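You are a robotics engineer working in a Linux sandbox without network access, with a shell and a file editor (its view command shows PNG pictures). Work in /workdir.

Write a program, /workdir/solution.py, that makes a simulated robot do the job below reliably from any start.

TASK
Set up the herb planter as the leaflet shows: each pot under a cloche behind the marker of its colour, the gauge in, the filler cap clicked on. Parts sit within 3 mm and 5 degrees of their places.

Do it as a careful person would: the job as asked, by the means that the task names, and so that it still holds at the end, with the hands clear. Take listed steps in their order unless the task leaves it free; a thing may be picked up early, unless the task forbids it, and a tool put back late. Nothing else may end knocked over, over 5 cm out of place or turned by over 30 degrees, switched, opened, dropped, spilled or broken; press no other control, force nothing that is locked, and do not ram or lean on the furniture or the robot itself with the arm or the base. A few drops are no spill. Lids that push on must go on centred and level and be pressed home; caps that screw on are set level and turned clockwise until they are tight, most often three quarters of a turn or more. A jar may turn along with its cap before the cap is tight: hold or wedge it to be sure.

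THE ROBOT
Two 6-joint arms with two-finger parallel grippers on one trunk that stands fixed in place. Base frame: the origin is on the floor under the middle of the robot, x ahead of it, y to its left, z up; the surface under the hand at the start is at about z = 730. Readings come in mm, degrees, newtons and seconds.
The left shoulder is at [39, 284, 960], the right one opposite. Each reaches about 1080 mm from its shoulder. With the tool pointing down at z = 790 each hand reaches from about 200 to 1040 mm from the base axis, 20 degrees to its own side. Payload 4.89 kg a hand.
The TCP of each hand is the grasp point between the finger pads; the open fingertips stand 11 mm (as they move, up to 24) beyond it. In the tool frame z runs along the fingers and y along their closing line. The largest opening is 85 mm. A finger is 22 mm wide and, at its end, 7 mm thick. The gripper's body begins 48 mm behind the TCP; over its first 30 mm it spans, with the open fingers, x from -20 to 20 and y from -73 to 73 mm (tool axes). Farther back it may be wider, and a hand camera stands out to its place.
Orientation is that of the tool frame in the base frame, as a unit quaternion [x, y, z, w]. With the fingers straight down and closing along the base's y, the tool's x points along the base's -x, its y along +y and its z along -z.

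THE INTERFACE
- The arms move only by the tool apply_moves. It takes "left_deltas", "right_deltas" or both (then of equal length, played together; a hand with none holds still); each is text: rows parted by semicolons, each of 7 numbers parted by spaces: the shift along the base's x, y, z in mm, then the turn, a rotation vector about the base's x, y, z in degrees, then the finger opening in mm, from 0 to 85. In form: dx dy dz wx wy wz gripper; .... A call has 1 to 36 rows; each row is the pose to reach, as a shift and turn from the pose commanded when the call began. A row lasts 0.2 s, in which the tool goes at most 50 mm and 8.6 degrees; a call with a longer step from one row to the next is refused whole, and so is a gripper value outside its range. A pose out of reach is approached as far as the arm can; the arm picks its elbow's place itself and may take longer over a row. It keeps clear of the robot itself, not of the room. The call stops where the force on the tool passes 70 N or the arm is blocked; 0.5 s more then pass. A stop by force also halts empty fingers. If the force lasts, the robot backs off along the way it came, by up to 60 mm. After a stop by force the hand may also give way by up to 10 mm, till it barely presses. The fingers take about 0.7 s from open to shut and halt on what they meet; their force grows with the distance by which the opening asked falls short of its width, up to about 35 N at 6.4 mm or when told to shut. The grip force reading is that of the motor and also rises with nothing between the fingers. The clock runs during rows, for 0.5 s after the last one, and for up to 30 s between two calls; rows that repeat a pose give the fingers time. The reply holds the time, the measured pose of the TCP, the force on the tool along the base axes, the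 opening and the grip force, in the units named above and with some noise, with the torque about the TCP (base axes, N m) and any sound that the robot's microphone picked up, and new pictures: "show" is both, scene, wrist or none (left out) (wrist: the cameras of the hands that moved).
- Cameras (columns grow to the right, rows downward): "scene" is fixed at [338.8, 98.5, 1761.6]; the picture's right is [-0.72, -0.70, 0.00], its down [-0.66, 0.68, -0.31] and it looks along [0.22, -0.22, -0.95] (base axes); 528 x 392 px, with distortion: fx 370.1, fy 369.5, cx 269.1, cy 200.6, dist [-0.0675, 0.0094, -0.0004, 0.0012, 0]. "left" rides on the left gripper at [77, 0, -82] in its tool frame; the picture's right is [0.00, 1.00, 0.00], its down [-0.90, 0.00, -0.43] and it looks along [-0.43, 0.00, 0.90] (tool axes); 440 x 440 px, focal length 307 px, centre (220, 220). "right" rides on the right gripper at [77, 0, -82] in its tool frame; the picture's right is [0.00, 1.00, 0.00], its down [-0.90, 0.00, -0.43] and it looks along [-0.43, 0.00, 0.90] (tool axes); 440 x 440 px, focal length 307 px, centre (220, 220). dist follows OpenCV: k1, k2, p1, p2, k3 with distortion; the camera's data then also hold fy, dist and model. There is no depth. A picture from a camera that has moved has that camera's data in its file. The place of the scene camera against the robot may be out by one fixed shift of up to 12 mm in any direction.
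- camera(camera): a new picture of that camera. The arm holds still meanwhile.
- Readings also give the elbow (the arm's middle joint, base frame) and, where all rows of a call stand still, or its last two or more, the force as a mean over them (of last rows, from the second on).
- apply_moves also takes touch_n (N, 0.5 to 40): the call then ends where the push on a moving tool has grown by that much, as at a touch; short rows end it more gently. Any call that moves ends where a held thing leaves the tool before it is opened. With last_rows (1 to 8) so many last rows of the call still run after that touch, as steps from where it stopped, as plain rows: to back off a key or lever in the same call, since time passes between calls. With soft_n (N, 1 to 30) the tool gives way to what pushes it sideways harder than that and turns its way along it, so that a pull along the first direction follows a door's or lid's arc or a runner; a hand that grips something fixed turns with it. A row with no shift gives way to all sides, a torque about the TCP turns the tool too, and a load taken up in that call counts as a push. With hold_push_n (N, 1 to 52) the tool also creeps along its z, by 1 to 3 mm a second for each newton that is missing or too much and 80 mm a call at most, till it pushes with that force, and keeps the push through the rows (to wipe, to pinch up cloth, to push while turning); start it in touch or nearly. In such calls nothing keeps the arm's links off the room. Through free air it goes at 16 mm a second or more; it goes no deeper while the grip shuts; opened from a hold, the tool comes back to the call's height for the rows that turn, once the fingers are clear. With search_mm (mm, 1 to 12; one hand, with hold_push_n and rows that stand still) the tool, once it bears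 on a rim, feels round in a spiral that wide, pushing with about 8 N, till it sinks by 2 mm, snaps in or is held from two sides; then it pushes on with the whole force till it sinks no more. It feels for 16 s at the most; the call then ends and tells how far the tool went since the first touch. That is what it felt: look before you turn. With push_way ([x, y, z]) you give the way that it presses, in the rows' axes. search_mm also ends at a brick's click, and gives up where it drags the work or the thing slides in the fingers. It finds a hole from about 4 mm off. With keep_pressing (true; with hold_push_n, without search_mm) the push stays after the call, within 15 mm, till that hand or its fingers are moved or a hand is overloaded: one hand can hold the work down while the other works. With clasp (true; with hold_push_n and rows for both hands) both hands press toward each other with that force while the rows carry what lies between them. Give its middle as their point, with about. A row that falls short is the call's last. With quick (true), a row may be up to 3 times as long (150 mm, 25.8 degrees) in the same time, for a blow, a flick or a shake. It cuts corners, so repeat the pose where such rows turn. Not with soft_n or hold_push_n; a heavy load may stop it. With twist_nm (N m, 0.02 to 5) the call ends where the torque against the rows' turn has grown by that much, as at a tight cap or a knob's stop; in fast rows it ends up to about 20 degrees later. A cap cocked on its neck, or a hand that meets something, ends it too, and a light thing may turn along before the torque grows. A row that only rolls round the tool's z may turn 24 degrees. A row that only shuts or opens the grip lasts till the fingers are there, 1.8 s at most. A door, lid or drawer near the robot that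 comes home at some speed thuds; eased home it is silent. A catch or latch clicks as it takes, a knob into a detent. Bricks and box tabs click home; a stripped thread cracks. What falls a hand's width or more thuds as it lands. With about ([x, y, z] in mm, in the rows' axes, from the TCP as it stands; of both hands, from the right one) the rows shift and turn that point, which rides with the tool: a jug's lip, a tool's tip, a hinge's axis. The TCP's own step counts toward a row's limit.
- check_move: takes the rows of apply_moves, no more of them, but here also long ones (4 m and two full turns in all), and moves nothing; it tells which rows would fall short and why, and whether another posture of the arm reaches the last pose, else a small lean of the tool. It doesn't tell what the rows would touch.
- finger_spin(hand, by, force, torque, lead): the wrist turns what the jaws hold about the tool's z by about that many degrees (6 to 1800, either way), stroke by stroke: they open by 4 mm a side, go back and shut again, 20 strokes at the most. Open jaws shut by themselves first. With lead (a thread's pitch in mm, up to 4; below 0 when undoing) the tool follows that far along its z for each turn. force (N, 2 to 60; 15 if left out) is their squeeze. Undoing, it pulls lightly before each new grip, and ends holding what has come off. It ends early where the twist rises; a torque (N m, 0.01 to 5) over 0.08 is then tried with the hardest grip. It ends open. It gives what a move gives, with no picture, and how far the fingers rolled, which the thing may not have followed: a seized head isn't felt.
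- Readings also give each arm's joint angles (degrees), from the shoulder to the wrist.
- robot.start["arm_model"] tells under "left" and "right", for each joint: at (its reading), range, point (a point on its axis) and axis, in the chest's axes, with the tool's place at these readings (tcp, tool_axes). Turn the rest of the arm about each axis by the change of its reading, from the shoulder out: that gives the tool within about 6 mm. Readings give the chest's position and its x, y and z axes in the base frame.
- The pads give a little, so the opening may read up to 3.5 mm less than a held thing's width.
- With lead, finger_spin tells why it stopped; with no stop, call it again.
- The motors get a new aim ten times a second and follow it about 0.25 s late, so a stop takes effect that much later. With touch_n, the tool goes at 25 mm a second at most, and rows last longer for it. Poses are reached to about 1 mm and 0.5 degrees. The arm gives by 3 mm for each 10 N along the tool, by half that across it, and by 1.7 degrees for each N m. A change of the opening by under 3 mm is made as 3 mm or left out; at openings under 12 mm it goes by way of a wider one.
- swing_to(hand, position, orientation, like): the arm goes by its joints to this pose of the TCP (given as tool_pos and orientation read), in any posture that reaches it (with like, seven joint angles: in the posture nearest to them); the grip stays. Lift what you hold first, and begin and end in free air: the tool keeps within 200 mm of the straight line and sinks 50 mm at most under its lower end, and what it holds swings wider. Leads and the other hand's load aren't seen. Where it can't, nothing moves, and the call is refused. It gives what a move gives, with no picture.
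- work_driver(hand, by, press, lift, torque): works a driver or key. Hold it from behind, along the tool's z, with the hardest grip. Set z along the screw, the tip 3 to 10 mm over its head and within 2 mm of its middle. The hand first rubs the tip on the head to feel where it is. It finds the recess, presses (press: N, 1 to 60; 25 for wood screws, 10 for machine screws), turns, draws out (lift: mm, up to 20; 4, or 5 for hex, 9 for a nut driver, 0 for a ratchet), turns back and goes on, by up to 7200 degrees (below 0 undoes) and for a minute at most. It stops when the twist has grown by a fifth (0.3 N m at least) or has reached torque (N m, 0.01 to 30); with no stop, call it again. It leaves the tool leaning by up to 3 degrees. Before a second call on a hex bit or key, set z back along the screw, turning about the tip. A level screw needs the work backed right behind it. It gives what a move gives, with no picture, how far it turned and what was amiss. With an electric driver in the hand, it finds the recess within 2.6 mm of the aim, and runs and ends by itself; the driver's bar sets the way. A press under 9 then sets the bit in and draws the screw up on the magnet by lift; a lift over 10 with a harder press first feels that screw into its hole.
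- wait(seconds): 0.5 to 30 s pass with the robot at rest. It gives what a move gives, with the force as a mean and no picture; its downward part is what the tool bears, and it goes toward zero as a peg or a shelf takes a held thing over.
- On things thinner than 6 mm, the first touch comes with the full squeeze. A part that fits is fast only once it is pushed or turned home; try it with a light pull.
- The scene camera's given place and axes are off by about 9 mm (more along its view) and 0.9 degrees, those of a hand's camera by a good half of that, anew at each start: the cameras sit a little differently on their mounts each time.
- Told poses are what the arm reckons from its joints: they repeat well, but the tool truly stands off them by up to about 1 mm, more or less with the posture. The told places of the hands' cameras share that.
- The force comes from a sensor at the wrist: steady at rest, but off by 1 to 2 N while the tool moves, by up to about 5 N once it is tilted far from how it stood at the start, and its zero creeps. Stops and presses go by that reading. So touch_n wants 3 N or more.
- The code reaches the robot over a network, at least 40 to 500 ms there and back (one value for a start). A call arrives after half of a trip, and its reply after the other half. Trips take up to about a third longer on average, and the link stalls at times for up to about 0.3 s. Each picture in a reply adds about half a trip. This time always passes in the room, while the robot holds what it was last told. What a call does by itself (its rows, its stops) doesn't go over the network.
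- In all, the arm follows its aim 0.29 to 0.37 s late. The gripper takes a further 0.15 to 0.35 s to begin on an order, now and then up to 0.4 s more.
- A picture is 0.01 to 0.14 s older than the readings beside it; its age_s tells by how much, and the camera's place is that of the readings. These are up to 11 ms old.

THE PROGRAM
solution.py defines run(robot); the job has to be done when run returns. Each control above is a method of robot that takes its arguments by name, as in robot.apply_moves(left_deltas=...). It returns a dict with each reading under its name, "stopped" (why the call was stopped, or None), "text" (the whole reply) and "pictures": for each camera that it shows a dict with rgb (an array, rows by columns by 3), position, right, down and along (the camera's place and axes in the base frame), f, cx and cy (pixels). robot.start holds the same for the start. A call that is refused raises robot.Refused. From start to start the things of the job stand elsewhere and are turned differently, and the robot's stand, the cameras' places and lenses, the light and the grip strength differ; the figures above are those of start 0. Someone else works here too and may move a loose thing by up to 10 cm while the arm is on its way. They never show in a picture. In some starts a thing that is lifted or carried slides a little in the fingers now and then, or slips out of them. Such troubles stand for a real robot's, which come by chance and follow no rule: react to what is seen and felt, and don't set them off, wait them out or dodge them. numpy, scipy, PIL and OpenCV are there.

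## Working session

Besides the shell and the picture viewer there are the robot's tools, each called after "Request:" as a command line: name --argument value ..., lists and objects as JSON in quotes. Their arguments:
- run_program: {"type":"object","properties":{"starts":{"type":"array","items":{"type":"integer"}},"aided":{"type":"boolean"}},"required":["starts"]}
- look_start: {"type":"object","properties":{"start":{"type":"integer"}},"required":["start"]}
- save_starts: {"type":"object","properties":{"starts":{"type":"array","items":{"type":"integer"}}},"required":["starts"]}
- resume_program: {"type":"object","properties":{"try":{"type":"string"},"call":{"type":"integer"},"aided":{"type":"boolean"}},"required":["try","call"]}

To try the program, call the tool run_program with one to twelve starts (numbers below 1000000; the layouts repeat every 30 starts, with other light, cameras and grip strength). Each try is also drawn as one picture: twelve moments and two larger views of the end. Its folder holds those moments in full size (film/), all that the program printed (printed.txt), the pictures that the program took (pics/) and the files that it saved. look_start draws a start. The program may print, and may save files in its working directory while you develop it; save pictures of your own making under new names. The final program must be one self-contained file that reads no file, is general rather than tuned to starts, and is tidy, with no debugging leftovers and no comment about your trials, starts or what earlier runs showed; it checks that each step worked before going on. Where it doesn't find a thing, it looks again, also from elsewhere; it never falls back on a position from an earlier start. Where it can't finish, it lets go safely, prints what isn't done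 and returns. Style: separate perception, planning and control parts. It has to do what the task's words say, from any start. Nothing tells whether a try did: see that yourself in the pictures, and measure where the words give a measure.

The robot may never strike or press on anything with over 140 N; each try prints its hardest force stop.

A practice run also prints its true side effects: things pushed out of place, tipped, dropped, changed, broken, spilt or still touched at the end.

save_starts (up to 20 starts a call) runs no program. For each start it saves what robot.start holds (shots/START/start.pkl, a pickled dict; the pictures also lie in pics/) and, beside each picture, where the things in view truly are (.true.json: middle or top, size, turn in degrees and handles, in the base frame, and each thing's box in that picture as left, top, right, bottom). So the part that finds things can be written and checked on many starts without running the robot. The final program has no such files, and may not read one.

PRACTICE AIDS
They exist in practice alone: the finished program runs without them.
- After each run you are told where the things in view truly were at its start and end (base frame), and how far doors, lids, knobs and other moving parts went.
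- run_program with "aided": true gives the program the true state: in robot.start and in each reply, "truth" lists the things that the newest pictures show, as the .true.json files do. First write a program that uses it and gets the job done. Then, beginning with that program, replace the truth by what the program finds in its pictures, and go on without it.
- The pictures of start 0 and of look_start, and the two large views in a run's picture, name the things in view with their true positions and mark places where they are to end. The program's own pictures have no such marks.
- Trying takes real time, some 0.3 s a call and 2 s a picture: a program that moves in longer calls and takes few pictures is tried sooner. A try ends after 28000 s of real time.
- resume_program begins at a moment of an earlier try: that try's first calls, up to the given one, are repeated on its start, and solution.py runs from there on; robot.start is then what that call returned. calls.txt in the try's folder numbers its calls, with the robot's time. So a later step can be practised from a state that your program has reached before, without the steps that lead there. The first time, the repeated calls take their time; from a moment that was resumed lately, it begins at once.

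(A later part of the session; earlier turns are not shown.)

View /tmp/a.png

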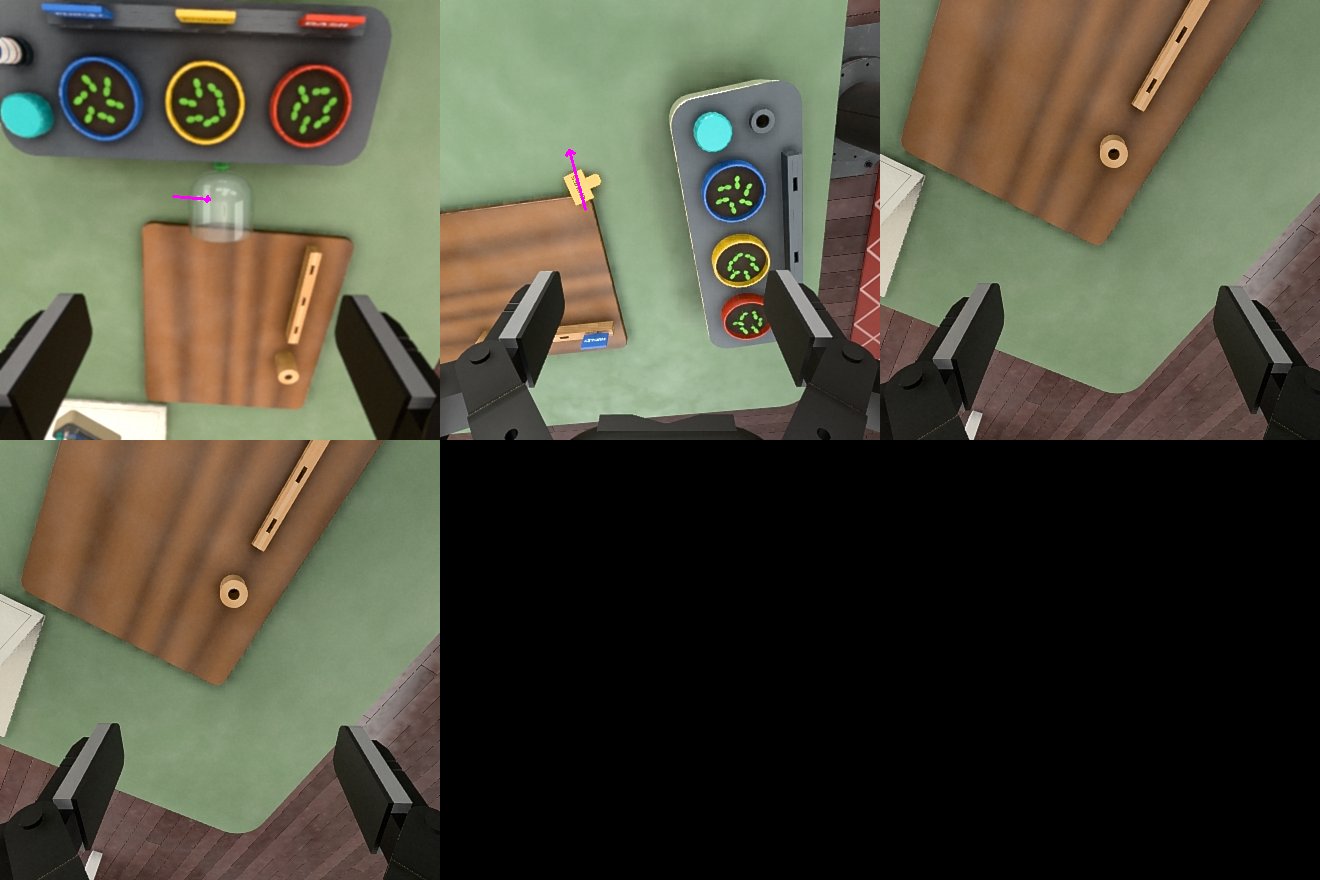

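```bash
cd /workdir && wc -l dev/src/*.py && cat dev/build.sh && cat dev/x_slip.py && cat dev/rec.py
```

```text
   144 dev/src/00_head.py
   198 dev/src/10_model.py
   239 dev/src/20_view.py
   289 dev/src/25_fit.py
   329 dev/src/30_scene.py
    56 dev/src/40_kin.py
   260 dev/src/50_plan.py
   159 dev/src/60_arm.py
    94 dev/src/65_lookout.py
   252 dev/src/68_handling.py
   159 dev/src/70_job.py
  2179 total
#!/bin/bash
cd /workdir
python3 - "$@" <<'PY'
import sys,glob
parts=[open(f).read().strip('\n') for f in sorted(glob.glob('dev/src/*.py'))+sys.argv[1:]]
open('solution.py','w').write('\n\n\n'.join(parts)+'\n')
PY
python3 -c "import ast;ast.parse(open('/workdir/solution.py').read())"
# dev: lets chosen parts fall once, to practise the recovery
_DROPS={'the filler cap':(40,(90,0)),'the red pot':(0,(100,-30)),'the yellow pot':(60,(0,-280)),'the red marker':(0,(200,0)),'the yellow marker':(0,(75,-100)),'the gauge':(0,(85,-30)),'cloche 1':(0,(120,0)),'cloche 3':(40,(0,-280))}
@_wrap(Insertion,'run')
def _(old,self):
    if self.thing.name not in _DROPS: return old(self)
    lean,(dx,y)=_DROPS.pop(self.thing.name); arm=self.arm; s=1 if arm.side=='right' else -1
    xy=(self.scene.trough.pose[0,3]+dx,y); z=900 if lean==0 else 790
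    tool=shift(*xy,960)@turn(z=-90*s*bool(lean))@DOWN
    arm.travel(tool,960)
    if lean:
        tool=shift(*xy,960)@turn(x=lean*s)@turn(z=-90*s)@DOWN; arm.move(tool)
    arm.move(at_height(tool,z+(30 if lean>65 else 0)))
    hold,arm.hold=arm.hold,None; arm.opening=85
    arm.send([np.r_[0,12*k*(lean==0),0,0,0,0] for k in range(1,6)])
    arm.move(at_height(arm.pose,960)); arm.move(shift(*xy,960)@DOWN); arm.grip(0); arm.hold=hold
    raise Setback('DROPPED on purpose')
# ---- dev only: recording ----
import pickle as _pk, time as _time, builtins as _bi
_N=[0]; _LOG=open('log.txt','w'); _T={'truth':None,'time':0,'calls':0}
def _log(*a): _bi.print('[%d %.0fs]'%(_T['calls'],_T['time']),*a,file=_LOG,flush=True)
def print(*a): _log('PRINT',*a); _bi.print(*a)
def P(T): return '(%.1f %.1f %.1f yaw %.1f tilt %.1f)'%(*T[:3,3],yaw_of(T),tilt_of(T))
def _pi(t): return None if t.posture is None else t.kind.postures.index(t.posture)
def _look(self):
    o=self.robot.camera(camera=self.side); pic=o["pictures"][self.side]; _N[0]+=1; _T['calls']+=1
    _T['truth']=o.get('truth')
    h=self.hold; sc=_T['job'].scene
    _pk.dump(dict(pic=pic,mount=self.camera.offset.copy(),told=origin(self.camera.mount),cal=self.camera.calibrated,gain=self.camera.gain,gap=self.gap,side=self.side,truth=o.get('truth'),
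        hold=h and (h.thing.name,h.grasp,h.bias,h.taken),things=[(t.name,t.pose,t.done,_pi(t),t.handled) for t in sc.things],maps=(sc.table,sc.leaflet,sc.fixtures)),open('v%03d.pkl'%_N[0],'wb'))
    v=View(pic,self.camera,self.gap); v.n=_N[0]; v.truth=o.get('truth'); _log('look v%03d'%v.n,self.side,P(self.pose@DOWN),'gap',self.gap)
    _changes(o.get('truth'))
    return v
Arm.look=_look
_SEEN={}
def _changes(tr):
    if any(a.hold for a in getattr(_T['job'],'arms',[])): return
    for t in tr or []:
        if t['name']!='planter trough' and abs(t['centre'][2]-{'pot':778,'ker':811,'uge':788,'che':830,'cap':801.5,'eck':794}.get(t['name'][-3:],0))<1 and t['tilt']<2: continue
        k=t['name']; c=np.array(t['centre']); old=_SEEN.setdefault(k,[])
        near=[o for o in old if norm(o[0]-c)<4 and abs(o[1]-t['tilt'])<4]
        if not near:
            if len(old)>=(3 if k=='cloche' else 1): _log('   TRUE',k,t['centre'],'yaw',t['yaw'],'tilt',t['tilt'])
            old.append((c,t['tilt']))
_read0=Arm._read
def _read(self,r):
    _read0(self,r); _T['time']=r['time']; _T['calls']+=1; _T['text']=r.get('text')
    if r.get('stopped') or r.get('heard'): _log('   STOP' if r.get('stopped') else '   ',(r.get('stopped') or '')[:130],r.get('heard',''),P(self.pose@DOWN),self.force,'gap',self.gap)
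    return r
Arm._read=_read
def _true(th,view,pose):
    if not getattr(view,'truth',None): return None
    key='cloche' if th.kind is CLOCHE else th.name.split()[-1]
    c=[t for t in view.truth if t['name'].endswith(key) and (th.kind not in (POT,MARKER) or t['name'].startswith(th.colour))]
    if not c: return None
    t=min(c,key=lambda t:norm(np.array(t['centre'])-origin(pose)))
    mid=apply(pose,(0,0,2.5 if th.kind is DECK else t['size'][2]/2))
    sym=th.kind.upright.symmetry
    return 'err %s'%(mid-t['centre']).round(1)+(' yaw %.1f'%wrap(yaw_of(pose)-t['yaw'],sym) if sym and not t['tilt']>20 else '')+(' ttilt %d'%t['tilt'] if t['tilt'] else '')
def _wrap(cls,name):
    def deco(f):
        old=getattr(cls,name); setattr(cls,name,lambda self,*a,**k:f(old,self,*a,**k))
    return deco
_fs0=fit_shape
def fit_shape(*a,**k): _T['fit']=_fs0(*a,**k); return _T['fit']
_bf0=best_fit
def best_fit(*a,**k): _T['fit']=_bf0(*a,**k); return _T['fit']
def _F(f): return '%.2f/%d/%.1f'%(f.share,f.count,f.spread)
@_wrap(Scene,'fit')
def _(old,self,thing,views,*a,**k):
    f=old(self,thing,views,*a,**k); _log('   fit',thing.name,'p%d'%_pi(thing),[getattr(v,'n',0) for v in views],P(f.pose),_F(f),_true(thing,views[-1],f.pose) or ''); return f
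@_wrap(Scene,'in_seat')
def _(old,self,thing,views):
    seat=self.seat(thing); r=old(self,thing,views); f=_T['fit']; d=inv(seat)@f.pose
    _log('   seat' if r else '   SEAT?',thing.name,[v.n for v in views],origin(d).round(1),rotvec(d).round(1),_F(f),_true(thing,views[-1],f.pose) or ''); return r
def _held(tag):
    def f(old,self,hold,view):
        t0=hold.taken; old(self,hold,view); f=_T['fit']; d=t0@inv(view.tool)@f.pose@(hold.bias if tag=='held' else np.eye(4)); now=view.tool@inv(hold.grasp)
        _log('   '+tag,hold.thing.name,'change',origin(d).round(1),rotvec(d).round(1),_F(f),'GRASP',_true(hold.thing,view,now) or '','tilt %.0f'%tilt_of(now))
    return f
_wrap(Scene,'follow_held')(_held('held')); _wrap(Scene,'learn_bias')(_held('bias')); _wrap(Scene,'learn_grasp')(_held('learn'))
@_wrap(Job,'__init__')
def _(old,self,robot): _T['job']=self; _T['calls']=-2; old(self,robot); _changes(robot.start.get('truth'))
@_wrap(Job,'attempt')
def _(old,self,thing,step): _log('=====',thing.name,step.__name__); return old(self,thing,step)
@_wrap(Insertion,'sink')
def _(old,self):
    r=old(self); _log('   sunk' if r else '   NOTSUNK',self.thing.name,self.offset.round(1),'F',self.arm.force); return r
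@_wrap(Arm,'feel_way_down')
def _(old,self,*a):
    p=self.pose; _log('   FEEL from',P(p@DOWN)); old(self,*a); _log('   felt',(origin(self.pose)-origin(p)).round(1),self.force,_T['text'][:260].replace('\n',' '))
@_wrap(Picker,'hand_over')
def _(old,self,giver,posture):
    _log('   HANDOVER',giver.side,giver.hold.thing.name); return old(self,giver,posture)
```

```bash
cd /workdir && cat dev/src/70_job.py
```

```text
# =============================================================================
# Control: the job
# =============================================================================

class Job:
    """The leaflet's steps, each tried again where its check fails."""
    TRIES = 8

    def __init__(self, robot):
        self.arms = Arms(robot)
        self.scene = Scene()
        self.lookout = Lookout(self.arms, self.scene)
        self.picker = Picker(self.arms, self.scene, self.lookout)
        self.survey_views = None

    @property
    def cap_clicked(self):
        return any(arm.snaps for arm in self.arms)

    def run(self):
        scene = self.scene
        for _ in range(3):
            self.survey_views = self.lookout.survey()
            if self.lookout.study_leaflet(self.survey_views):
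                break
        else:
            print("The leaflet could not be read; the pots are only matched to their markers.")
        if not (self.attempt(scene.trough, self.draw_trough) and self.attempt(scene.deck, self.install)):
            return
        self.install_all(scene.fittings)
        self.install_all(scene.parts)

    def install_all(self, parts):
        """Puts in those of these parts that are missing, and once more where the review finds fault."""
        scene = self.scene
        for _ in range(2):
            for part in parts:
                if not part.done and (part.kind is not CLOCHE or scene.pots[scene.cloches.index(part)].done):
                    self.attempt(part, self.install)
            self.attempt(scene.deck, self.review)
            if all(part.done for part in parts):
                return

    def attempt(self, thing, step):
        for _ in range(self.TRIES):
            try:
                for needed in (self.scene.base_of(thing), thing):
                    if needed.lost:
                        self.lookout.search(needed)
                step(thing)
                return True
            except Setback as setback:
                print(f"{thing.name}: {setback}")
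                for arm in self.arms:
                    self.picker.free_hand(arm)
        return False

    def finish(self):
        for arm in self.arms:
            self.picker.free_hand(arm)
        for arm in self.arms:
            arm.park()

    def report(self):
        missing = [f"{thing.name} is not in its place" for thing in self.scene.things if not thing.done]
        missing += [] if self.cap_clicked else ["the filler cap was not heard to click on"]
        print(f"Not done: {'; '.join(missing)}." if missing else "The planter is set up.")

    # ---- the steps ----

    def draw_trough(self, trough):
        """Carries the trough, low over the table, to where both arms reach all of it."""
        views, self.survey_views = self.survey_views or self.lookout.survey(), None
        planner = TroughPlanner(self.scene.chart, self.scene.room(views))
        site = planner.site([arm.kinematics for arm in self.arms])
        if site is None:
            raise Setback("there is no free place for it")
        arm = self.picker.choose_arm(trough)
        self.picker.pick(arm, trough)
        route = planner.route(arm.kinematics, arm.hold.home, site, arm.hold.grasp)
        if route is None:
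            raise Setback("the arm cannot carry it to a free place")
        arm.slide(TROUGH_LIFT * UP, 5.0)
        for pose in route:
            arm.move(pose @ arm.hold.grasp, 25.0)
        arm.lower(TROUGH_LIFT + 1, 2.0)
        arm.let_go()
        self.scene.note(trough, site, TROUGH.upright)
        self.lookout.measure_trough(arm)
        if distance(trough.pose, site) > 25:
            raise Setback("it has not come to its place")
        trough.done = True

    def install(self, thing):
        """Takes a part, puts it into its seat and checks that it sits there."""
        scene = self.scene
        if scene.deck.done:
            for arm in self.arms:
                self.lookout.calibrate(arm)
        if not thing.done:
            arm = self.picker.fetch(thing, scene.seat(thing) if thing.kind is DECK else None)
            Insertion(arm, scene, self.lookout).run()
            self.check(arm, thing)
        if thing is scene.cap and not self.cap_clicked:
            self.press_cap()

    def check(self, arm, thing):
        """Looks whether a part that has just been let go sits in its seat."""
        scene = self.scene
        scene.lose(thing, origin(scene.seat(thing)))
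        above = at_height(arm.pose, max(TRAVEL_Z, arm.pose[2, 3]))
        aside = np.copysign(75, above[:3, 1] @ scene.seat(thing)[:3, 1])
        views = [arm.look_from(pose) for pose in (above, above @ shift(y=aside))]
        if thing.kind is not DECK:
            self.lookout.follow(scene.deck, views)
        if not (scene.in_seat(thing, views) or self.lookout.inspect(thing)):
            raise Setback("it does not sit in its seat")

    def press_cap(self):
        """Presses on the cap with the shut fingers till it snaps on."""
        cap = self.scene.cap
        arm = self.arms.use(self.arms.working)
        self.lookout.follow(self.scene.deck, [arm.look_from(hovering_pose(arm.kinematics, origin(cap.pose), 140, 0))])
        arm.grip(0)
        above = hovering_pose(arm.kinematics, origin(cap.pose), CAP_TOP + tip_reach(0) + 7, 0)
        arm.travel(above)
        arm.settle(above)
        unloaded = arm.force[2]
        arm.lower(12, 1.0)
        pushed = 0.0
        while not self.cap_clicked and arm.force[2] - unloaded < 52 and pushed < 24:
            arm.slide(-3 * UP, 1.0)
            pushed += 3
        arm.slide((pushed + 45) * UP, 8.0)
        if not self.cap_clicked:
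            raise Setback("it did not snap on")

    def review(self, deck):
        """Looks over the whole planter; a part that is not seen in its seat has to be put in again."""
        scene, arm = self.scene, self.arms.working
        points = apply(deck.pose, [(-70, -60, 0), (70, -60, 0)])
        views = [arm.look_from(hovering_pose(arm.kinematics, point, 190, 0)) for point in points]
        self.lookout.follow(deck, views)
        for part in scene.parts:
            if part.done and not (scene.in_seat(part, views) or self.lookout.inspect(part)):
                scene.lose(part, origin(part.pose))


def run(robot):
    job = Job(robot)
    try:
        job.run()
    except Setback as setback:
        print(f"Stopped early: {setback}")
    try:
        job.finish()
    except Setback as setback:
        print(f"The hands could not be cleared: {setback}")
    job.report()
```

```bash
cd /workdir && cat dev/src/68_handling.py
```

```text
# =============================================================================
# Control: taking parts and putting them in
# =============================================================================

class Picker:
    """Gets a part into a hand, held as it is needed upright."""

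    def __init__(self, arms, scene, lookout):
        self.arms, self.scene, self.lookout = arms, scene, lookout

    def choose_arm(self, thing, goal=None):
        obstacles = self.scene.obstacles(thing)
        for arm in self.arms.by_nearness(origin(thing.pose)):
            if not thing.askew and plan_grip(arm.kinematics, thing, obstacles, goal) is not None:
                return arm
        self.make_room(thing, shove=thing.handled and not thing.kind.large)
        raise Setback("no hand can get at it")

    def make_room(self, thing, shove):
        """Prepares the next try at a thing: it is shoved into the open if need be, and sought anew."""
        place = origin(thing.level_frame)
        for arm in self.arms.by_nearness(place) if shove else ():
            plan = plan_shove(arm.kinematics, thing, self.scene.obstacles(thing))
            if plan is not None:
                tool, way, on_top = plan
                self.arms.use(arm).rise()
                arm.grip(0)
                arm.travel(shift(z=50) @ tool)
                arm.lower(53, 2.0)
                arm.slide(-UP if on_top else 0.7 * UP)
                arm.slide(way, 4.0, touch_n=12.0)
                place += way / 2
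                break
        self.scene.lose(thing, place)

    def aim(self, arm, thing, goal):
        """Brings the open hand over a thing, measures it from there and returns the grasp."""
        scene, views = self.scene, []
        for _ in range(6):
            grip = plan_grip(arm.kinematics, thing, scene.obstacles(thing), goal)
            if grip is None:
                raise Setback("the hand cannot get at it")
            thing.pose = thing.pose @ turn(z=grip.spin)
            above = shift(z=55) @ thing.pose @ grip.grasp
            if views:
                arm.opening = grip.opening
                arm.travel(above, TRAVEL_Z if norm((origin(above) - origin(arm.pose))[:2]) > 30 else above[2, 3])
                view = arm.look()
                views = [view] if scene.is_gone(thing, view) else [*views, view]
            else:
                views = [arm.look_from(overview_pose(thing, grip.grasp))]
            if not self.lookout.follow(thing, views[-2:]):
                views = views[-1:]
            elif len(views) > 1:
                return grip.grasp
            scene.follow_neighbours(thing, views[-1])
        raise Setback("it does not stay in one place")

    def reach_down(self, arm, thing, target):
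        """Lowers the open fingers around a thing. Where they have to reach the ground, they feel for it."""
        posture = thing.posture
        arm.settle(at_height(target, arm.pose[2, 3]))
        to_ground = posture.rest + posture.grip[2] < 2.5
        if arm.lower(arm.pose[2, 3] - target[2, 3] - 8 * to_ground, 4.0):
            raise Setback("a finger met something on the way down")
        if to_ground and arm.lower(16, 1.0):
            closing = tip_reach(posture.width) - tip_reach(arm.gap)
            target = at_height(target, arm.pose[2, 3] + closing + posture.rest + posture.grip[2])
        arm.settle(target)
        if not posture.lying and self.scene.is_gone(thing, arm.look()):
            raise Setback("it is not between the fingers")

    def shut(self, arm, thing, posture, pose):
        """Shuts the fingers on a thing at this pose, which they centre between them."""
        opening = arm.opening
        arm.grip(0)
        gap = arm.gap
        if not max(1.0, posture.width - 3.5) < gap < posture.width + 2.0:
            arm.grip(opening)
            raise Setback(f"the fingers shut to {gap:.0f} mm")
        local = inv(arm.pose) @ pose
        off_centre = apply(local @ inv(posture.frame), posture.grip)[1]
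        grasp = inv(shift(y=-off_centre) @ local)
        arm.hold = Hold(thing, posture, pose if thing.kind.large or not thing.handled else None, grasp, grasp)
        thing.pose, thing.done, thing.handled = None, False, True

    def push_flat(self, arm, thing):
        """Pushes a thing that stands on its edge between the open fingers over to the side with more room."""
        obstacles = self.scene.obstacles(thing)
        way = max((side * 40 * thing.level_frame[:3, 1] for side in (-1, 1)),
                  key=lambda way: clearance(shift(*way) @ arm.pose, arm.gap, obstacles))
        arm.slide(way, 4.0, touch_n=arm.TOUCH_N)
        self.scene.lose(thing, origin(thing.level_frame))

    def pick(self, arm, thing, goal=None):
        self.arms.use(arm)
        try:
            grasp = self.aim(arm, thing, goal)
            self.reach_down(arm, thing, thing.pose @ grasp)
            if thing.posture.on_edge:
                self.push_flat(arm, thing)
                raise Setback("it stood on its edge and was pushed flat")
            self.shut(arm, thing, thing.posture, thing.pose)
        except Setback:
            if not thing.lost:
                self.make_room(thing, shove=thing.fallen)
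            raise
        if thing.kind.large:
            self.scene.learn_grasp(arm.hold, arm.look())
        else:
            self.scene.learn_bias(arm.hold, arm.look())

    def fetch(self, thing, goal=None):
        """Lifts a part and returns the arm that then holds it."""
        arm = self.choose_arm(thing, goal)
        self.lookout.calibrate(arm)
        if thing.kind is DECK and not thing.handled:
            self.lookout.measure_trough(self.arms.use(arm))
        self.pick(arm, thing, goal)
        arm.slide(34 * UP, 5.0)
        postures = thing.kind.postures
        for posture in postures[:postures.index(thing.posture)][::-1]:
            arm = self.hand_over(arm, posture)
        return arm

    def hand_over(self, giver, posture):
        """Has the other hand take a fallen part by the grip of this posture; returns that hand's arm."""
        scene, taker, hold = self.scene, self.arms.other(giver), giver.hold
        meeting = plan_meeting(giver.kinematics, taker.kinematics, hold, posture, scene.trough.pose,
                               scene.obstacles(hold.thing))
        if meeting is None:
            raise Setback("the hands cannot meet")
        pose, grip = meeting
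        giver.travel(pose @ hold.grasp, step=30.0)
        scene.follow_held(hold, giver.look())
        pose = giver.held_pose @ turn(z=grip.spin)
        target = pose @ grip.grasp
        taker.opening = grip.opening
        taker.travel(target @ shift(z=-HAND_OVER_WAY))
        taker.settle(target @ shift(z=-HAND_OVER_WAY))
        try:
            if taker.slide(HAND_OVER_WAY * target[:3, 2], 3.0, touch_n=taker.TOUCH_N):
                raise Setback("a finger of the other hand met something")
            taker.settle(target)
            self.shut(taker, hold.thing, posture, pose)
        except Setback:
            taker.slide(-HAND_OVER_WAY * target[:3, 2])
            taker.park()
            raise
        giver.hold = None
        giver.grip(release_opening(hold.posture))
        giver.slide(-HAND_OVER_WAY * giver.pose[:3, 2], 6.0)
        self.arms.use(taker)
        scene.learn_grasp(taker.hold, taker.look())
        return taker

    def free_hand(self, arm):
        """Leaves an arm empty and clear of the things."""
        hold = arm.hold
        if hold is not None:
            try:
                if not hold.slipped:
                    self.set_down(arm)
            except Setback as setback:
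                print(f"{hold.thing.name}: {setback}")
            self.scene.lose(hold.thing, origin(arm.held_pose))
            arm.let_go()
        arm.rise()

    def set_down(self, arm):
        """Lowers what an arm holds onto the place that it came from, or else onto a bare spot."""
        hold, home = arm.hold, arm.hold.home
        if home is None:
            spot = bare_spot(self.scene.trough.pose, self.scene.obstacles(hold.thing))
            home = resting_pose(hold.posture, hold.grasp, spot)
        lift = TROUGH_LIFT if hold.thing.kind is TROUGH else 34.0
        above = shift(z=lift) @ home @ hold.grasp
        arm.travel(above, above[2, 3] if hold.thing.kind is TROUGH else TRAVEL_Z + 40, 25.0)
        arm.settle(above)
        arm.lower(lift + 2, 1.5)


class Insertion:
    """Brings the part that an arm holds into its seat."""
    TRIES = 4
    PUSH_N = 10.0

    def __init__(self, arm, scene, lookout):
        self.arm, self.scene, self.lookout = arm, scene, lookout
        self.hold, self.thing = arm.hold, arm.hold.thing
        obstacles = scene.obstacles(self.thing)
        self.spin = plan_spin(arm.kinematics, self.hold, scene.seat(self.thing), obstacles)
        if self.spin is None:
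            raise Setback("the hand cannot get at its seat")
        self.high = carry_height(self.thing.kind, obstacles) - self.seat[2, 3]

    @property
    def seat(self):
        return self.scene.seat(self.thing) @ turn(z=self.spin)

    @property
    def offset(self):
        """Where the part is, in its seat's frame."""
        return origin(inv(self.seat) @ self.arm.held_pose)

    def tool_over(self, height, behind=0.0):
        """The tool's pose with the part at this height over its seat, and so far behind it."""
        return shift(*(behind * self.scene.seat(self.thing)[:3, 1])) @ self.seat @ shift(z=height) @ self.hold.grasp

    def go(self, pose, step=25.0):
        self.arm.travel(pose, self.tool_over(self.high)[2, 3], step)

    def watch(self, seat_shows=True):
        """Measures the part in the fingers and what it goes into; tells whether that has kept its place."""
        view = self.arm.look()
        self.scene.follow_held(self.hold, view)
        return not seat_shows or self.lookout.follow(self.scene.base_of(self.thing), [view])

    def line_up(self):
        """Brings the part to just over its seat; tells whether it is there. A large part hides its seat."""
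        arm, kind = self.arm, self.thing.kind
        self.go(self.tool_over(self.high + 40, behind=115) @ shift(x=-90) if kind.large else self.tool_over(self.high))
        if not self.watch():
            return False
        self.go(self.tool_over(self.high))
        arm.move(self.tool_over(kind.entry + 9), 15.0)
        if not self.watch(seat_shows=not kind.large):
            return False
        arm.settle(self.tool_over(kind.entry + 3))
        return True

    def sink(self):
        """Lowers the part till it bears; tells whether that is in its seat."""
        arm, kind = self.arm, self.thing.kind
        bears = (arm.lower(8, 1.0) or (self.offset[2] > 6 and arm.lower(self.offset[2] - 4, 2.5))
                 or arm.lower(self.offset[2] + 10, 1.0))
        if bears and 2.2 < self.offset[2] < kind.entry - 1.5:
            arm.lower(self.offset[2] + 3, 1.0, self.PUSH_N)
        elif bears and self.offset[2] > 2.2 and kind is not CLOCHE:
            arm.feel_way_down(self.PUSH_N)
        if not bears or not self.watch(seat_shows=not kind.large):
            return False
        return self.offset[2] < 0.4 * kind.entry and norm(self.offset[:2]) < (2.0 if kind is CLOCHE else 5.0)

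    def run(self):
        if not self.thing.kind.large:
            self.go(self.tool_over(self.high, behind=110))
        for _ in range(self.TRIES):
            if self.line_up() and self.sink():
                self.arm.let_go()
                return
        raise Setback("it does not go into its seat")
```

```bash
cd /workdir && cat dev/src/00_head.py dev/src/10_model.py
```

```text
"""Sets up the herb planter in the order of its leaflet.

The trough is drawn to a free place that both arms reach. The deck, the filler
cap, the pots, the markers, the gauge and the cloches then go on one by one.
Each part is measured with a hand camera where it stands, again in the fingers
and once more at its place. Lengths are in mm, angles in degrees, forces in N;
a pose is a 4 x 4 matrix.
"""
import itertools
from dataclasses import dataclass, field, replace
from functools import cached_property

import cv2
import numpy as np
from scipy.ndimage import binary_fill_holes, gaussian_filter1d
from scipy.optimize import least_squares
from scipy.spatial import ConvexHull
from scipy.spatial.transform import Rotation


# =============================================================================
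# Geometry
# =============================================================================

UP = np.array([0.0, 0.0, 1.0])
inv = np.linalg.inv
norm = np.linalg.norm


def shift(x=0.0, y=0.0, z=0.0):
    pose = np.eye(4)
    pose[:3, 3] = x, y, z
    return pose


def turn(x=0.0, y=0.0, z=0.0):
    """The pose of a rotation vector."""
    pose = np.eye(4)
    pose[:3, :3] = cv2.Rodrigues(np.radians([x, y, z], dtype=float))[0]
    return pose


def nudge(six):
    """The pose of a shift followed by a rotation vector."""
    pose = turn(*six[3:])
    pose[:3, 3] = six[:3]
    return pose


def rotvec(pose):
    return Rotation.from_matrix(pose[:3, :3]).as_rotvec(degrees=True)


def apply(pose, points):
    return np.asarray(points, float) @ pose[:3, :3].T + pose[:3, 3]


def origin(pose):
    return pose[:3, 3].copy()


def at_height(pose, z):
    return shift(z=z - pose[2, 3]) @ pose


def distance(pose, other):
    return norm(origin(pose) - origin(other))


def yaw_of(pose):
    return np.degrees(np.arctan2(pose[1, 0], pose[0, 0]))


def tilt_of(pose):
    return np.degrees(np.arccos(np.clip(pose[2, 2], -1, 1)))


def wrap(angle, period=360.0):
    return (angle + period / 2) % period - period / 2


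def unit(vectors):
    return vectors / np.maximum(norm(vectors, axis=-1, keepdims=True), 1e-9)


def ring(radius, z=0.0, centre=(0.0, 0.0), count=48):
    angle = np.arange(count) * 2 * np.pi / count
    return np.c_[centre[0] + radius * np.cos(angle), centre[1] + radius * np.sin(angle), np.full(count, z)]


def mirrored(half, z=0.0):
    """A level polygon that is symmetric about the x axis, from its corners on one side."""
    outline = np.vstack([half, np.multiply(half[::-1], [1, -1])])
    return np.c_[outline, np.full(len(outline), z)]


def rectangle(x, y, z=0.0):
    """A level rectangle, from its two ranges."""
    return np.array([(x[0], y[0], z), (x[1], y[0], z), (x[1], y[1], z), (x[0], y[1], z)], float)


def rounded_rectangle(half_x, half_y, radius, z=0.0):
    angle = np.radians(np.linspace(0, 90, 7))
    arc = np.c_[half_x - radius + radius * np.cos(angle), half_y - radius + radius * np.sin(angle)]
    outline = np.vstack([arc, arc[::-1] * [-1, 1], -arc, arc[::-1] * [1, -1]])
    return np.c_[outline, np.full(len(outline), z)]


def resample(polygon, spacing):
    """Evenly spaced points on a closed polygon, and its direction at each."""
    closed = np.vstack([polygon, polygon[:1]])
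    steps = np.diff(closed, axis=0)
    lengths = norm(steps, axis=1)
    ends = np.cumsum(lengths)
    count = max(8, int(ends[-1] / spacing))
    along = (np.arange(count) + 0.5) * ends[-1] / count
    side = np.searchsorted(ends, along)
    share = 1 - (ends[side] - along) / lengths[side]
    return closed[side] + share[:, None] * steps[side], unit(steps[side])


class Solid:
    """The convex solid that some outlines span."""

    def __init__(self, *outlines):
        self.corners = np.vstack(outlines)
        self.faces = np.unique(ConvexHull(self.corners).equations.round(3), axis=0)

    def hides(self, eye, points, margin):
        """Which points lie behind the solid, or within `margin` of being so."""
        rate = (points - eye) @ self.faces[:, :3].T
        crossing = (margin - self.faces[:, 3] - self.faces[:, :3] @ eye) / np.where(rate == 0, 1e-9, rate)
        enter = np.where(rate < 0, crossing, 0.0).max(1)
        leave = np.where(rate >= 0, crossing, 1.0).min(1)
        return enter < np.minimum(leave, 1.0)


def lathe(*profile, centre=(0.0, 0.0)):
    """A round solid, from pairs of radius and height."""
    return Solid(*(ring(radius, z, centre) for radius, z in profile))


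def box(x, y, z):
    return Solid(rectangle(x, y, z[0]), rectangle(x, y, z[1]))
# =============================================================================
# The kit and the hand, by their dimensions
# =============================================================================

TABLE_Z = 730.0
BOARD_Z = TABLE_Z + 10.0
HERB_COLOURS = ("red", "yellow", "blue")

# A part's frame lies in the middle of its foot. The deck's lies in the middle
# of its top face, with the filler neck toward +x and the rail toward -y.
HALF_LENGTH, HALF_WIDTH, CORNER = 145.0, 55.0, 22.0
TROUGH_HEIGHT, TROUGH_WALL = 58.0, 6.0
DECK_PLATE, DECK_LIP = 4.0, 7.0
HOLE_X, HOLE_Y, HOLE_RADIUS = (-92.0, -16.0, 60.0), 10.0, 25.5
NECK, NECK_TOP, CAP_TOP = (117.0, 22.0), 12.0, 16.6
SOCKET, SOCKET_TOP = (117.0, -20.0), 8.0
RAIL_X, RAIL_Y, RAIL_TOP = (-118.0, 86.0), -42.0, 16.0


def planter_outline(z):
    return rounded_rectangle(HALF_LENGTH, HALF_WIDTH, CORNER, z)


def rail_outline(z):
    return rectangle(RAIL_X, (RAIL_Y - 6.0, RAIL_Y + 6.0), z)


def on_its_side(middle, slope=0.0):
    """The frame of a part that lies along x, with this point of its axis at the origin."""
    return turn(y=90 - slope) @ turn(z=90) @ shift(z=-middle)


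def upside_down(height):
    return shift(z=height) @ turn(x=180)


@dataclass(eq=False)
class Posture:
    """A way in which a part rests, described in a level frame."""
    section: list       # outlines of the level cut by which it is sought from above
    symmetry: float     # the turn after which it looks the same; 0 for any turn
    grip: tuple         # where the fingertips go; they close along y
    width: float        # what then lies between them
    rest: float = 0.0   # the level frame's height over the ground
    frame: np.ndarray = field(default_factory=shift)    # the part's own frame
    on_edge: bool = False                               # whether it has to be pushed flat before it is taken
    slack: tuple = (0,)                                 # shifts along x from which fits begin, lest they miss its ends

    @property
    def lying(self):
        return abs(self.frame[2, 2]) < 0.9


def marker_on_edge(slant, rest, span):
    """The posture of a marker that has toppled in its own plane; the level frame lies in the middle of its plate."""
    return Posture([rectangle(span, (-2.5, 2.5))], 360, (0, 0, 11 - rest), 3, rest,
                   frame=turn(y=slant) @ shift(z=-26), on_edge=True)


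@dataclass(eq=False)
class Kind:
    """A sort of part: how it looks, what room it takes and how it is handled."""
    pieces: list        # solids in the part's own colour; the first still shows when the part is in
    bulk: list          # outlines that a hand has to keep clear of
    entry: float        # its height over its seat when it starts to go in
    upright: Posture
    fallen: tuple = ()  # the postures in which it may rest after a fall, the nearest to upright first
    holder: tuple = ()  # outlines of the rack or stand in which it waits
    black: tuple = ()   # its black solids
    clear: tuple = ()   # its transparent solids
    marks: tuple = ()   # level edges within its outline, each with the cue that is bright above it
    mouth: tuple = ()   # the same for its underside, each with the cue that is bright inside it
    large: bool = False

    @property
    def postures(self):
        return [self.upright, *self.fallen]

    @property
    def solids(self):
        return [*self.pieces, *self.black]


TROUGH = Kind(
    pieces=[Solid(planter_outline(0), planter_outline(TROUGH_HEIGHT))],
    bulk=[planter_outline(TROUGH_HEIGHT), planter_outline(TROUGH_HEIGHT / 2)], entry=0, large=True,
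    upright=Posture([planter_outline(TROUGH_HEIGHT)], 180, (0, TROUGH_WALL / 2 - HALF_WIDTH, 32), TROUGH_WALL))
DECK = Kind(
    pieces=[Solid(planter_outline(-DECK_PLATE), planter_outline(0))],
    bulk=[planter_outline(0), rail_outline(RAIL_TOP), ring(11.2, NECK_TOP, NECK), ring(9.5, SOCKET_TOP, SOCKET)],
    entry=DECK_LIP, large=True,
    upright=Posture([planter_outline(0), *(ring(HOLE_RADIUS, 0, (x, HOLE_Y)) for x in HOLE_X)],
                    360, (0, RAIL_Y, 2.5), 12, rest=DECK_PLATE + DECK_LIP))
CAP = Kind(
    pieces=[lathe((14.8, 0), (14.8, 15.7), (14.0, CAP_TOP))],
    mouth=((ring(11.2, -0.6), "dark"),),
    bulk=[ring(15, CAP_TOP), ring(15, 6)], entry=NECK_TOP,
    upright=Posture([ring(14, 14)], 0, (0, 0, 3), 30),
    fallen=(Posture([rectangle((-8, 8), (-14, 14))], 360, (0, 0, -6), 30, rest=14.8, frame=on_its_side(8.3)),
            Posture([ring(14, 14)], 0, (0, 0, 3), 30, frame=upside_down(CAP_TOP))))
POT = Kind(
    pieces=[lathe((28.2, 41.7), (28.2, 54.2), (27.5, 55.8), (26, 56.4)), lathe((19.4, 0), (25, 42))],
    marks=((ring(25.9, 55.6), "dark"),),
    bulk=[ring(12, 56), ring(28, 56), ring(28, 42), ring(22, 20)], entry=42,
    upright=Posture([ring(28.5, 53), ring(24, 53)], 0, (0, 0, 44.5), 56),
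    fallen=(Posture([mirrored([(24, 28), (13, 28), (-28, 19)])], 360, (19, 0, -2), 56,
                    rest=24.4, frame=on_its_side(28, slope=12)),
            Posture([ring(26, 14)], 0, (0, 0, 4), 56, frame=upside_down(56.4))))
MARKER = Kind(
    pieces=[box((-17, 17), (-1.5, 1.5), (15, 37)),
            Solid(*(rectangle((-x, x), (-1.5, 1.5), z) for x, z in ((3.5, 0), (6, 2.5), (6, 15))))],
    bulk=[rectangle((-17, 17), (-1.5, 1.5), z) for z in (37, 20)], entry=15,
    holder=(rectangle((-26, 26), (-6, 6), 14),),
    upright=Posture([rectangle((-16, 16), (-2.5, 2.5), 27)], 180, (0, 0, 18), 3, rest=1, slack=(0, -8, 8)),
    fallen=(Posture([mirrored([(15, 17), (-7, 17), (-7, 6), (-22, 6)], 1.5)], 360, (4, 0, -2.1), 34,
                    rest=1.5, frame=on_its_side(22)),
            marker_on_edge(48, 20, (-15, 15)), marker_on_edge(90, 17, (-25, 11)), marker_on_edge(180, 11, (-16, 16))))
GAUGE = Kind(
    pieces=[lathe((7.3, 59), (7.3, 84), (6.3, 86), (4.5, 87))],
    black=(lathe((9, 55.5), (9, 59)), lathe((3.6, 0), (4.65, 1.5), (4.65, 55.5))),
    marks=tuple((ring(7.3, z), "white") for z in (59.0, 64.6, 72.8, 81.1)),
    bulk=[ring(7.5, 87), ring(7.5, 73), ring(9, 59), ring(5, 40), ring(5, 20), ring(5, 2)], entry=55.5,
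    holder=(ring(13, 30), ring(13, 10)),
    upright=Posture([ring(7.5, 80)], 0, (0, 0, 63), 14.5),
    fallen=(Posture([rectangle((-14, 14), (-7, 7))], 360, (-37, 0, -8), 9.3,
                    rest=10, frame=on_its_side(73, slope=4.4)),))
CLOCHE = Kind(
    pieces=[lathe((9, 66), (9, 75), (8.2, 76))],
    clear=(lathe((32, 0), *((32 * np.cos(arc), 35 + 26.5 * np.sin(arc)) for arc in np.radians(range(0, 90, 10)))),),
    bulk=[ring(9, 76), ring(14, 64), ring(24, 56), ring(32.5, 42), ring(32.5, 20), ring(32.5, 5)], entry=14,
    upright=Posture([ring(8.5, 73)], 0, (0, 0, 66), 18),
    fallen=(Posture([ring(7.5)], 360, (-41, 0, 20), 65, rest=10.5, frame=on_its_side(71, slope=-34)),))


@dataclass(eq=False)
class Thing:
    """One of the parts, with what is known of it."""
    name: str
    kind: Kind
    colour: str
    place: np.ndarray = None        # its seat, in the frame of the part that takes it
    pose: np.ndarray = None         # where it rests; None while it is lost or in a hand
    posture: Posture = None
    last_seen: np.ndarray = None    # the point near which a lost thing is sought first
    handled: bool = False           # whether a hand has had it, so that it may have fallen
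    askew: bool = False             # whether it rests in none of its postures, so that its pose is rough
    done: bool = False              # whether it sits in its seat

    @property
    def lost(self):
        return self.pose is None or self.last_seen is not None

    @property
    def fallen(self):
        return self.posture in self.kind.fallen

    @property
    def level_frame(self):
        return self.pose @ inv(self.posture.frame)

    def points(self, outlines):
        return apply(self.pose, np.vstack([resample(outline, 4.0)[0] for outline in outlines]))


DOWN = np.diag([-1.0, 1.0, -1.0, 1.0])
MOUNT = shift(77.0, 0.0, -81.6) @ turn(y=-25.48) @ turn(z=90.0)
FULL_OPENING, PAD_HALF = 85.0, 11.0


def tip_reach(gap):
    """How far the fingertips stand beyond the TCP at this opening."""
    link = 57.15
    return -32.9 + link * np.sqrt(1 - ((gap / 2 - 5.5) / link) ** 2)


def finger_boxes(gap):
    """Boxes in the tool frame that hold the fingers, each as its lowest and highest corner."""
    tip, half = tip_reach(gap), gap / 2
    one_side = [((-11, half, tip - 8), (11, half + 7, tip)),
                ((-11, half, tip - 38), (11, half + 13, tip - 8)),
                ((-19.5, half + 1, tip - 56), (19.5, half + 34, tip - 35)),
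                ((-19.5, min(half, 6), -95), (19.5, min(half + 46, 73), tip - 56))]
    other_side = [((low[0], -high[1], low[2]), (high[0], -low[1], high[2])) for low, high in one_side]
    return np.array(one_side + other_side, float)


BODY_BOXES = np.array([((-20, -42, -80), (20, 42, -48)), ((-38, -38, -200), (38, 38, -72)),
                       ((-58, -22, -115), (-35, 22, -72)), ((68, -17, -112), (106, 17, -73))], float)


def hand_boxes(gap):
    return np.vstack([finger_boxes(gap), BODY_BOXES])


def hand_points(gap):
    """Points all through the hand, in the tool frame."""
    return np.vstack([list(itertools.product(*(np.linspace(low, high, int((high - low) / 6) + 2)
                                               for low, high in corners.T))) for corners in hand_boxes(gap)])
```

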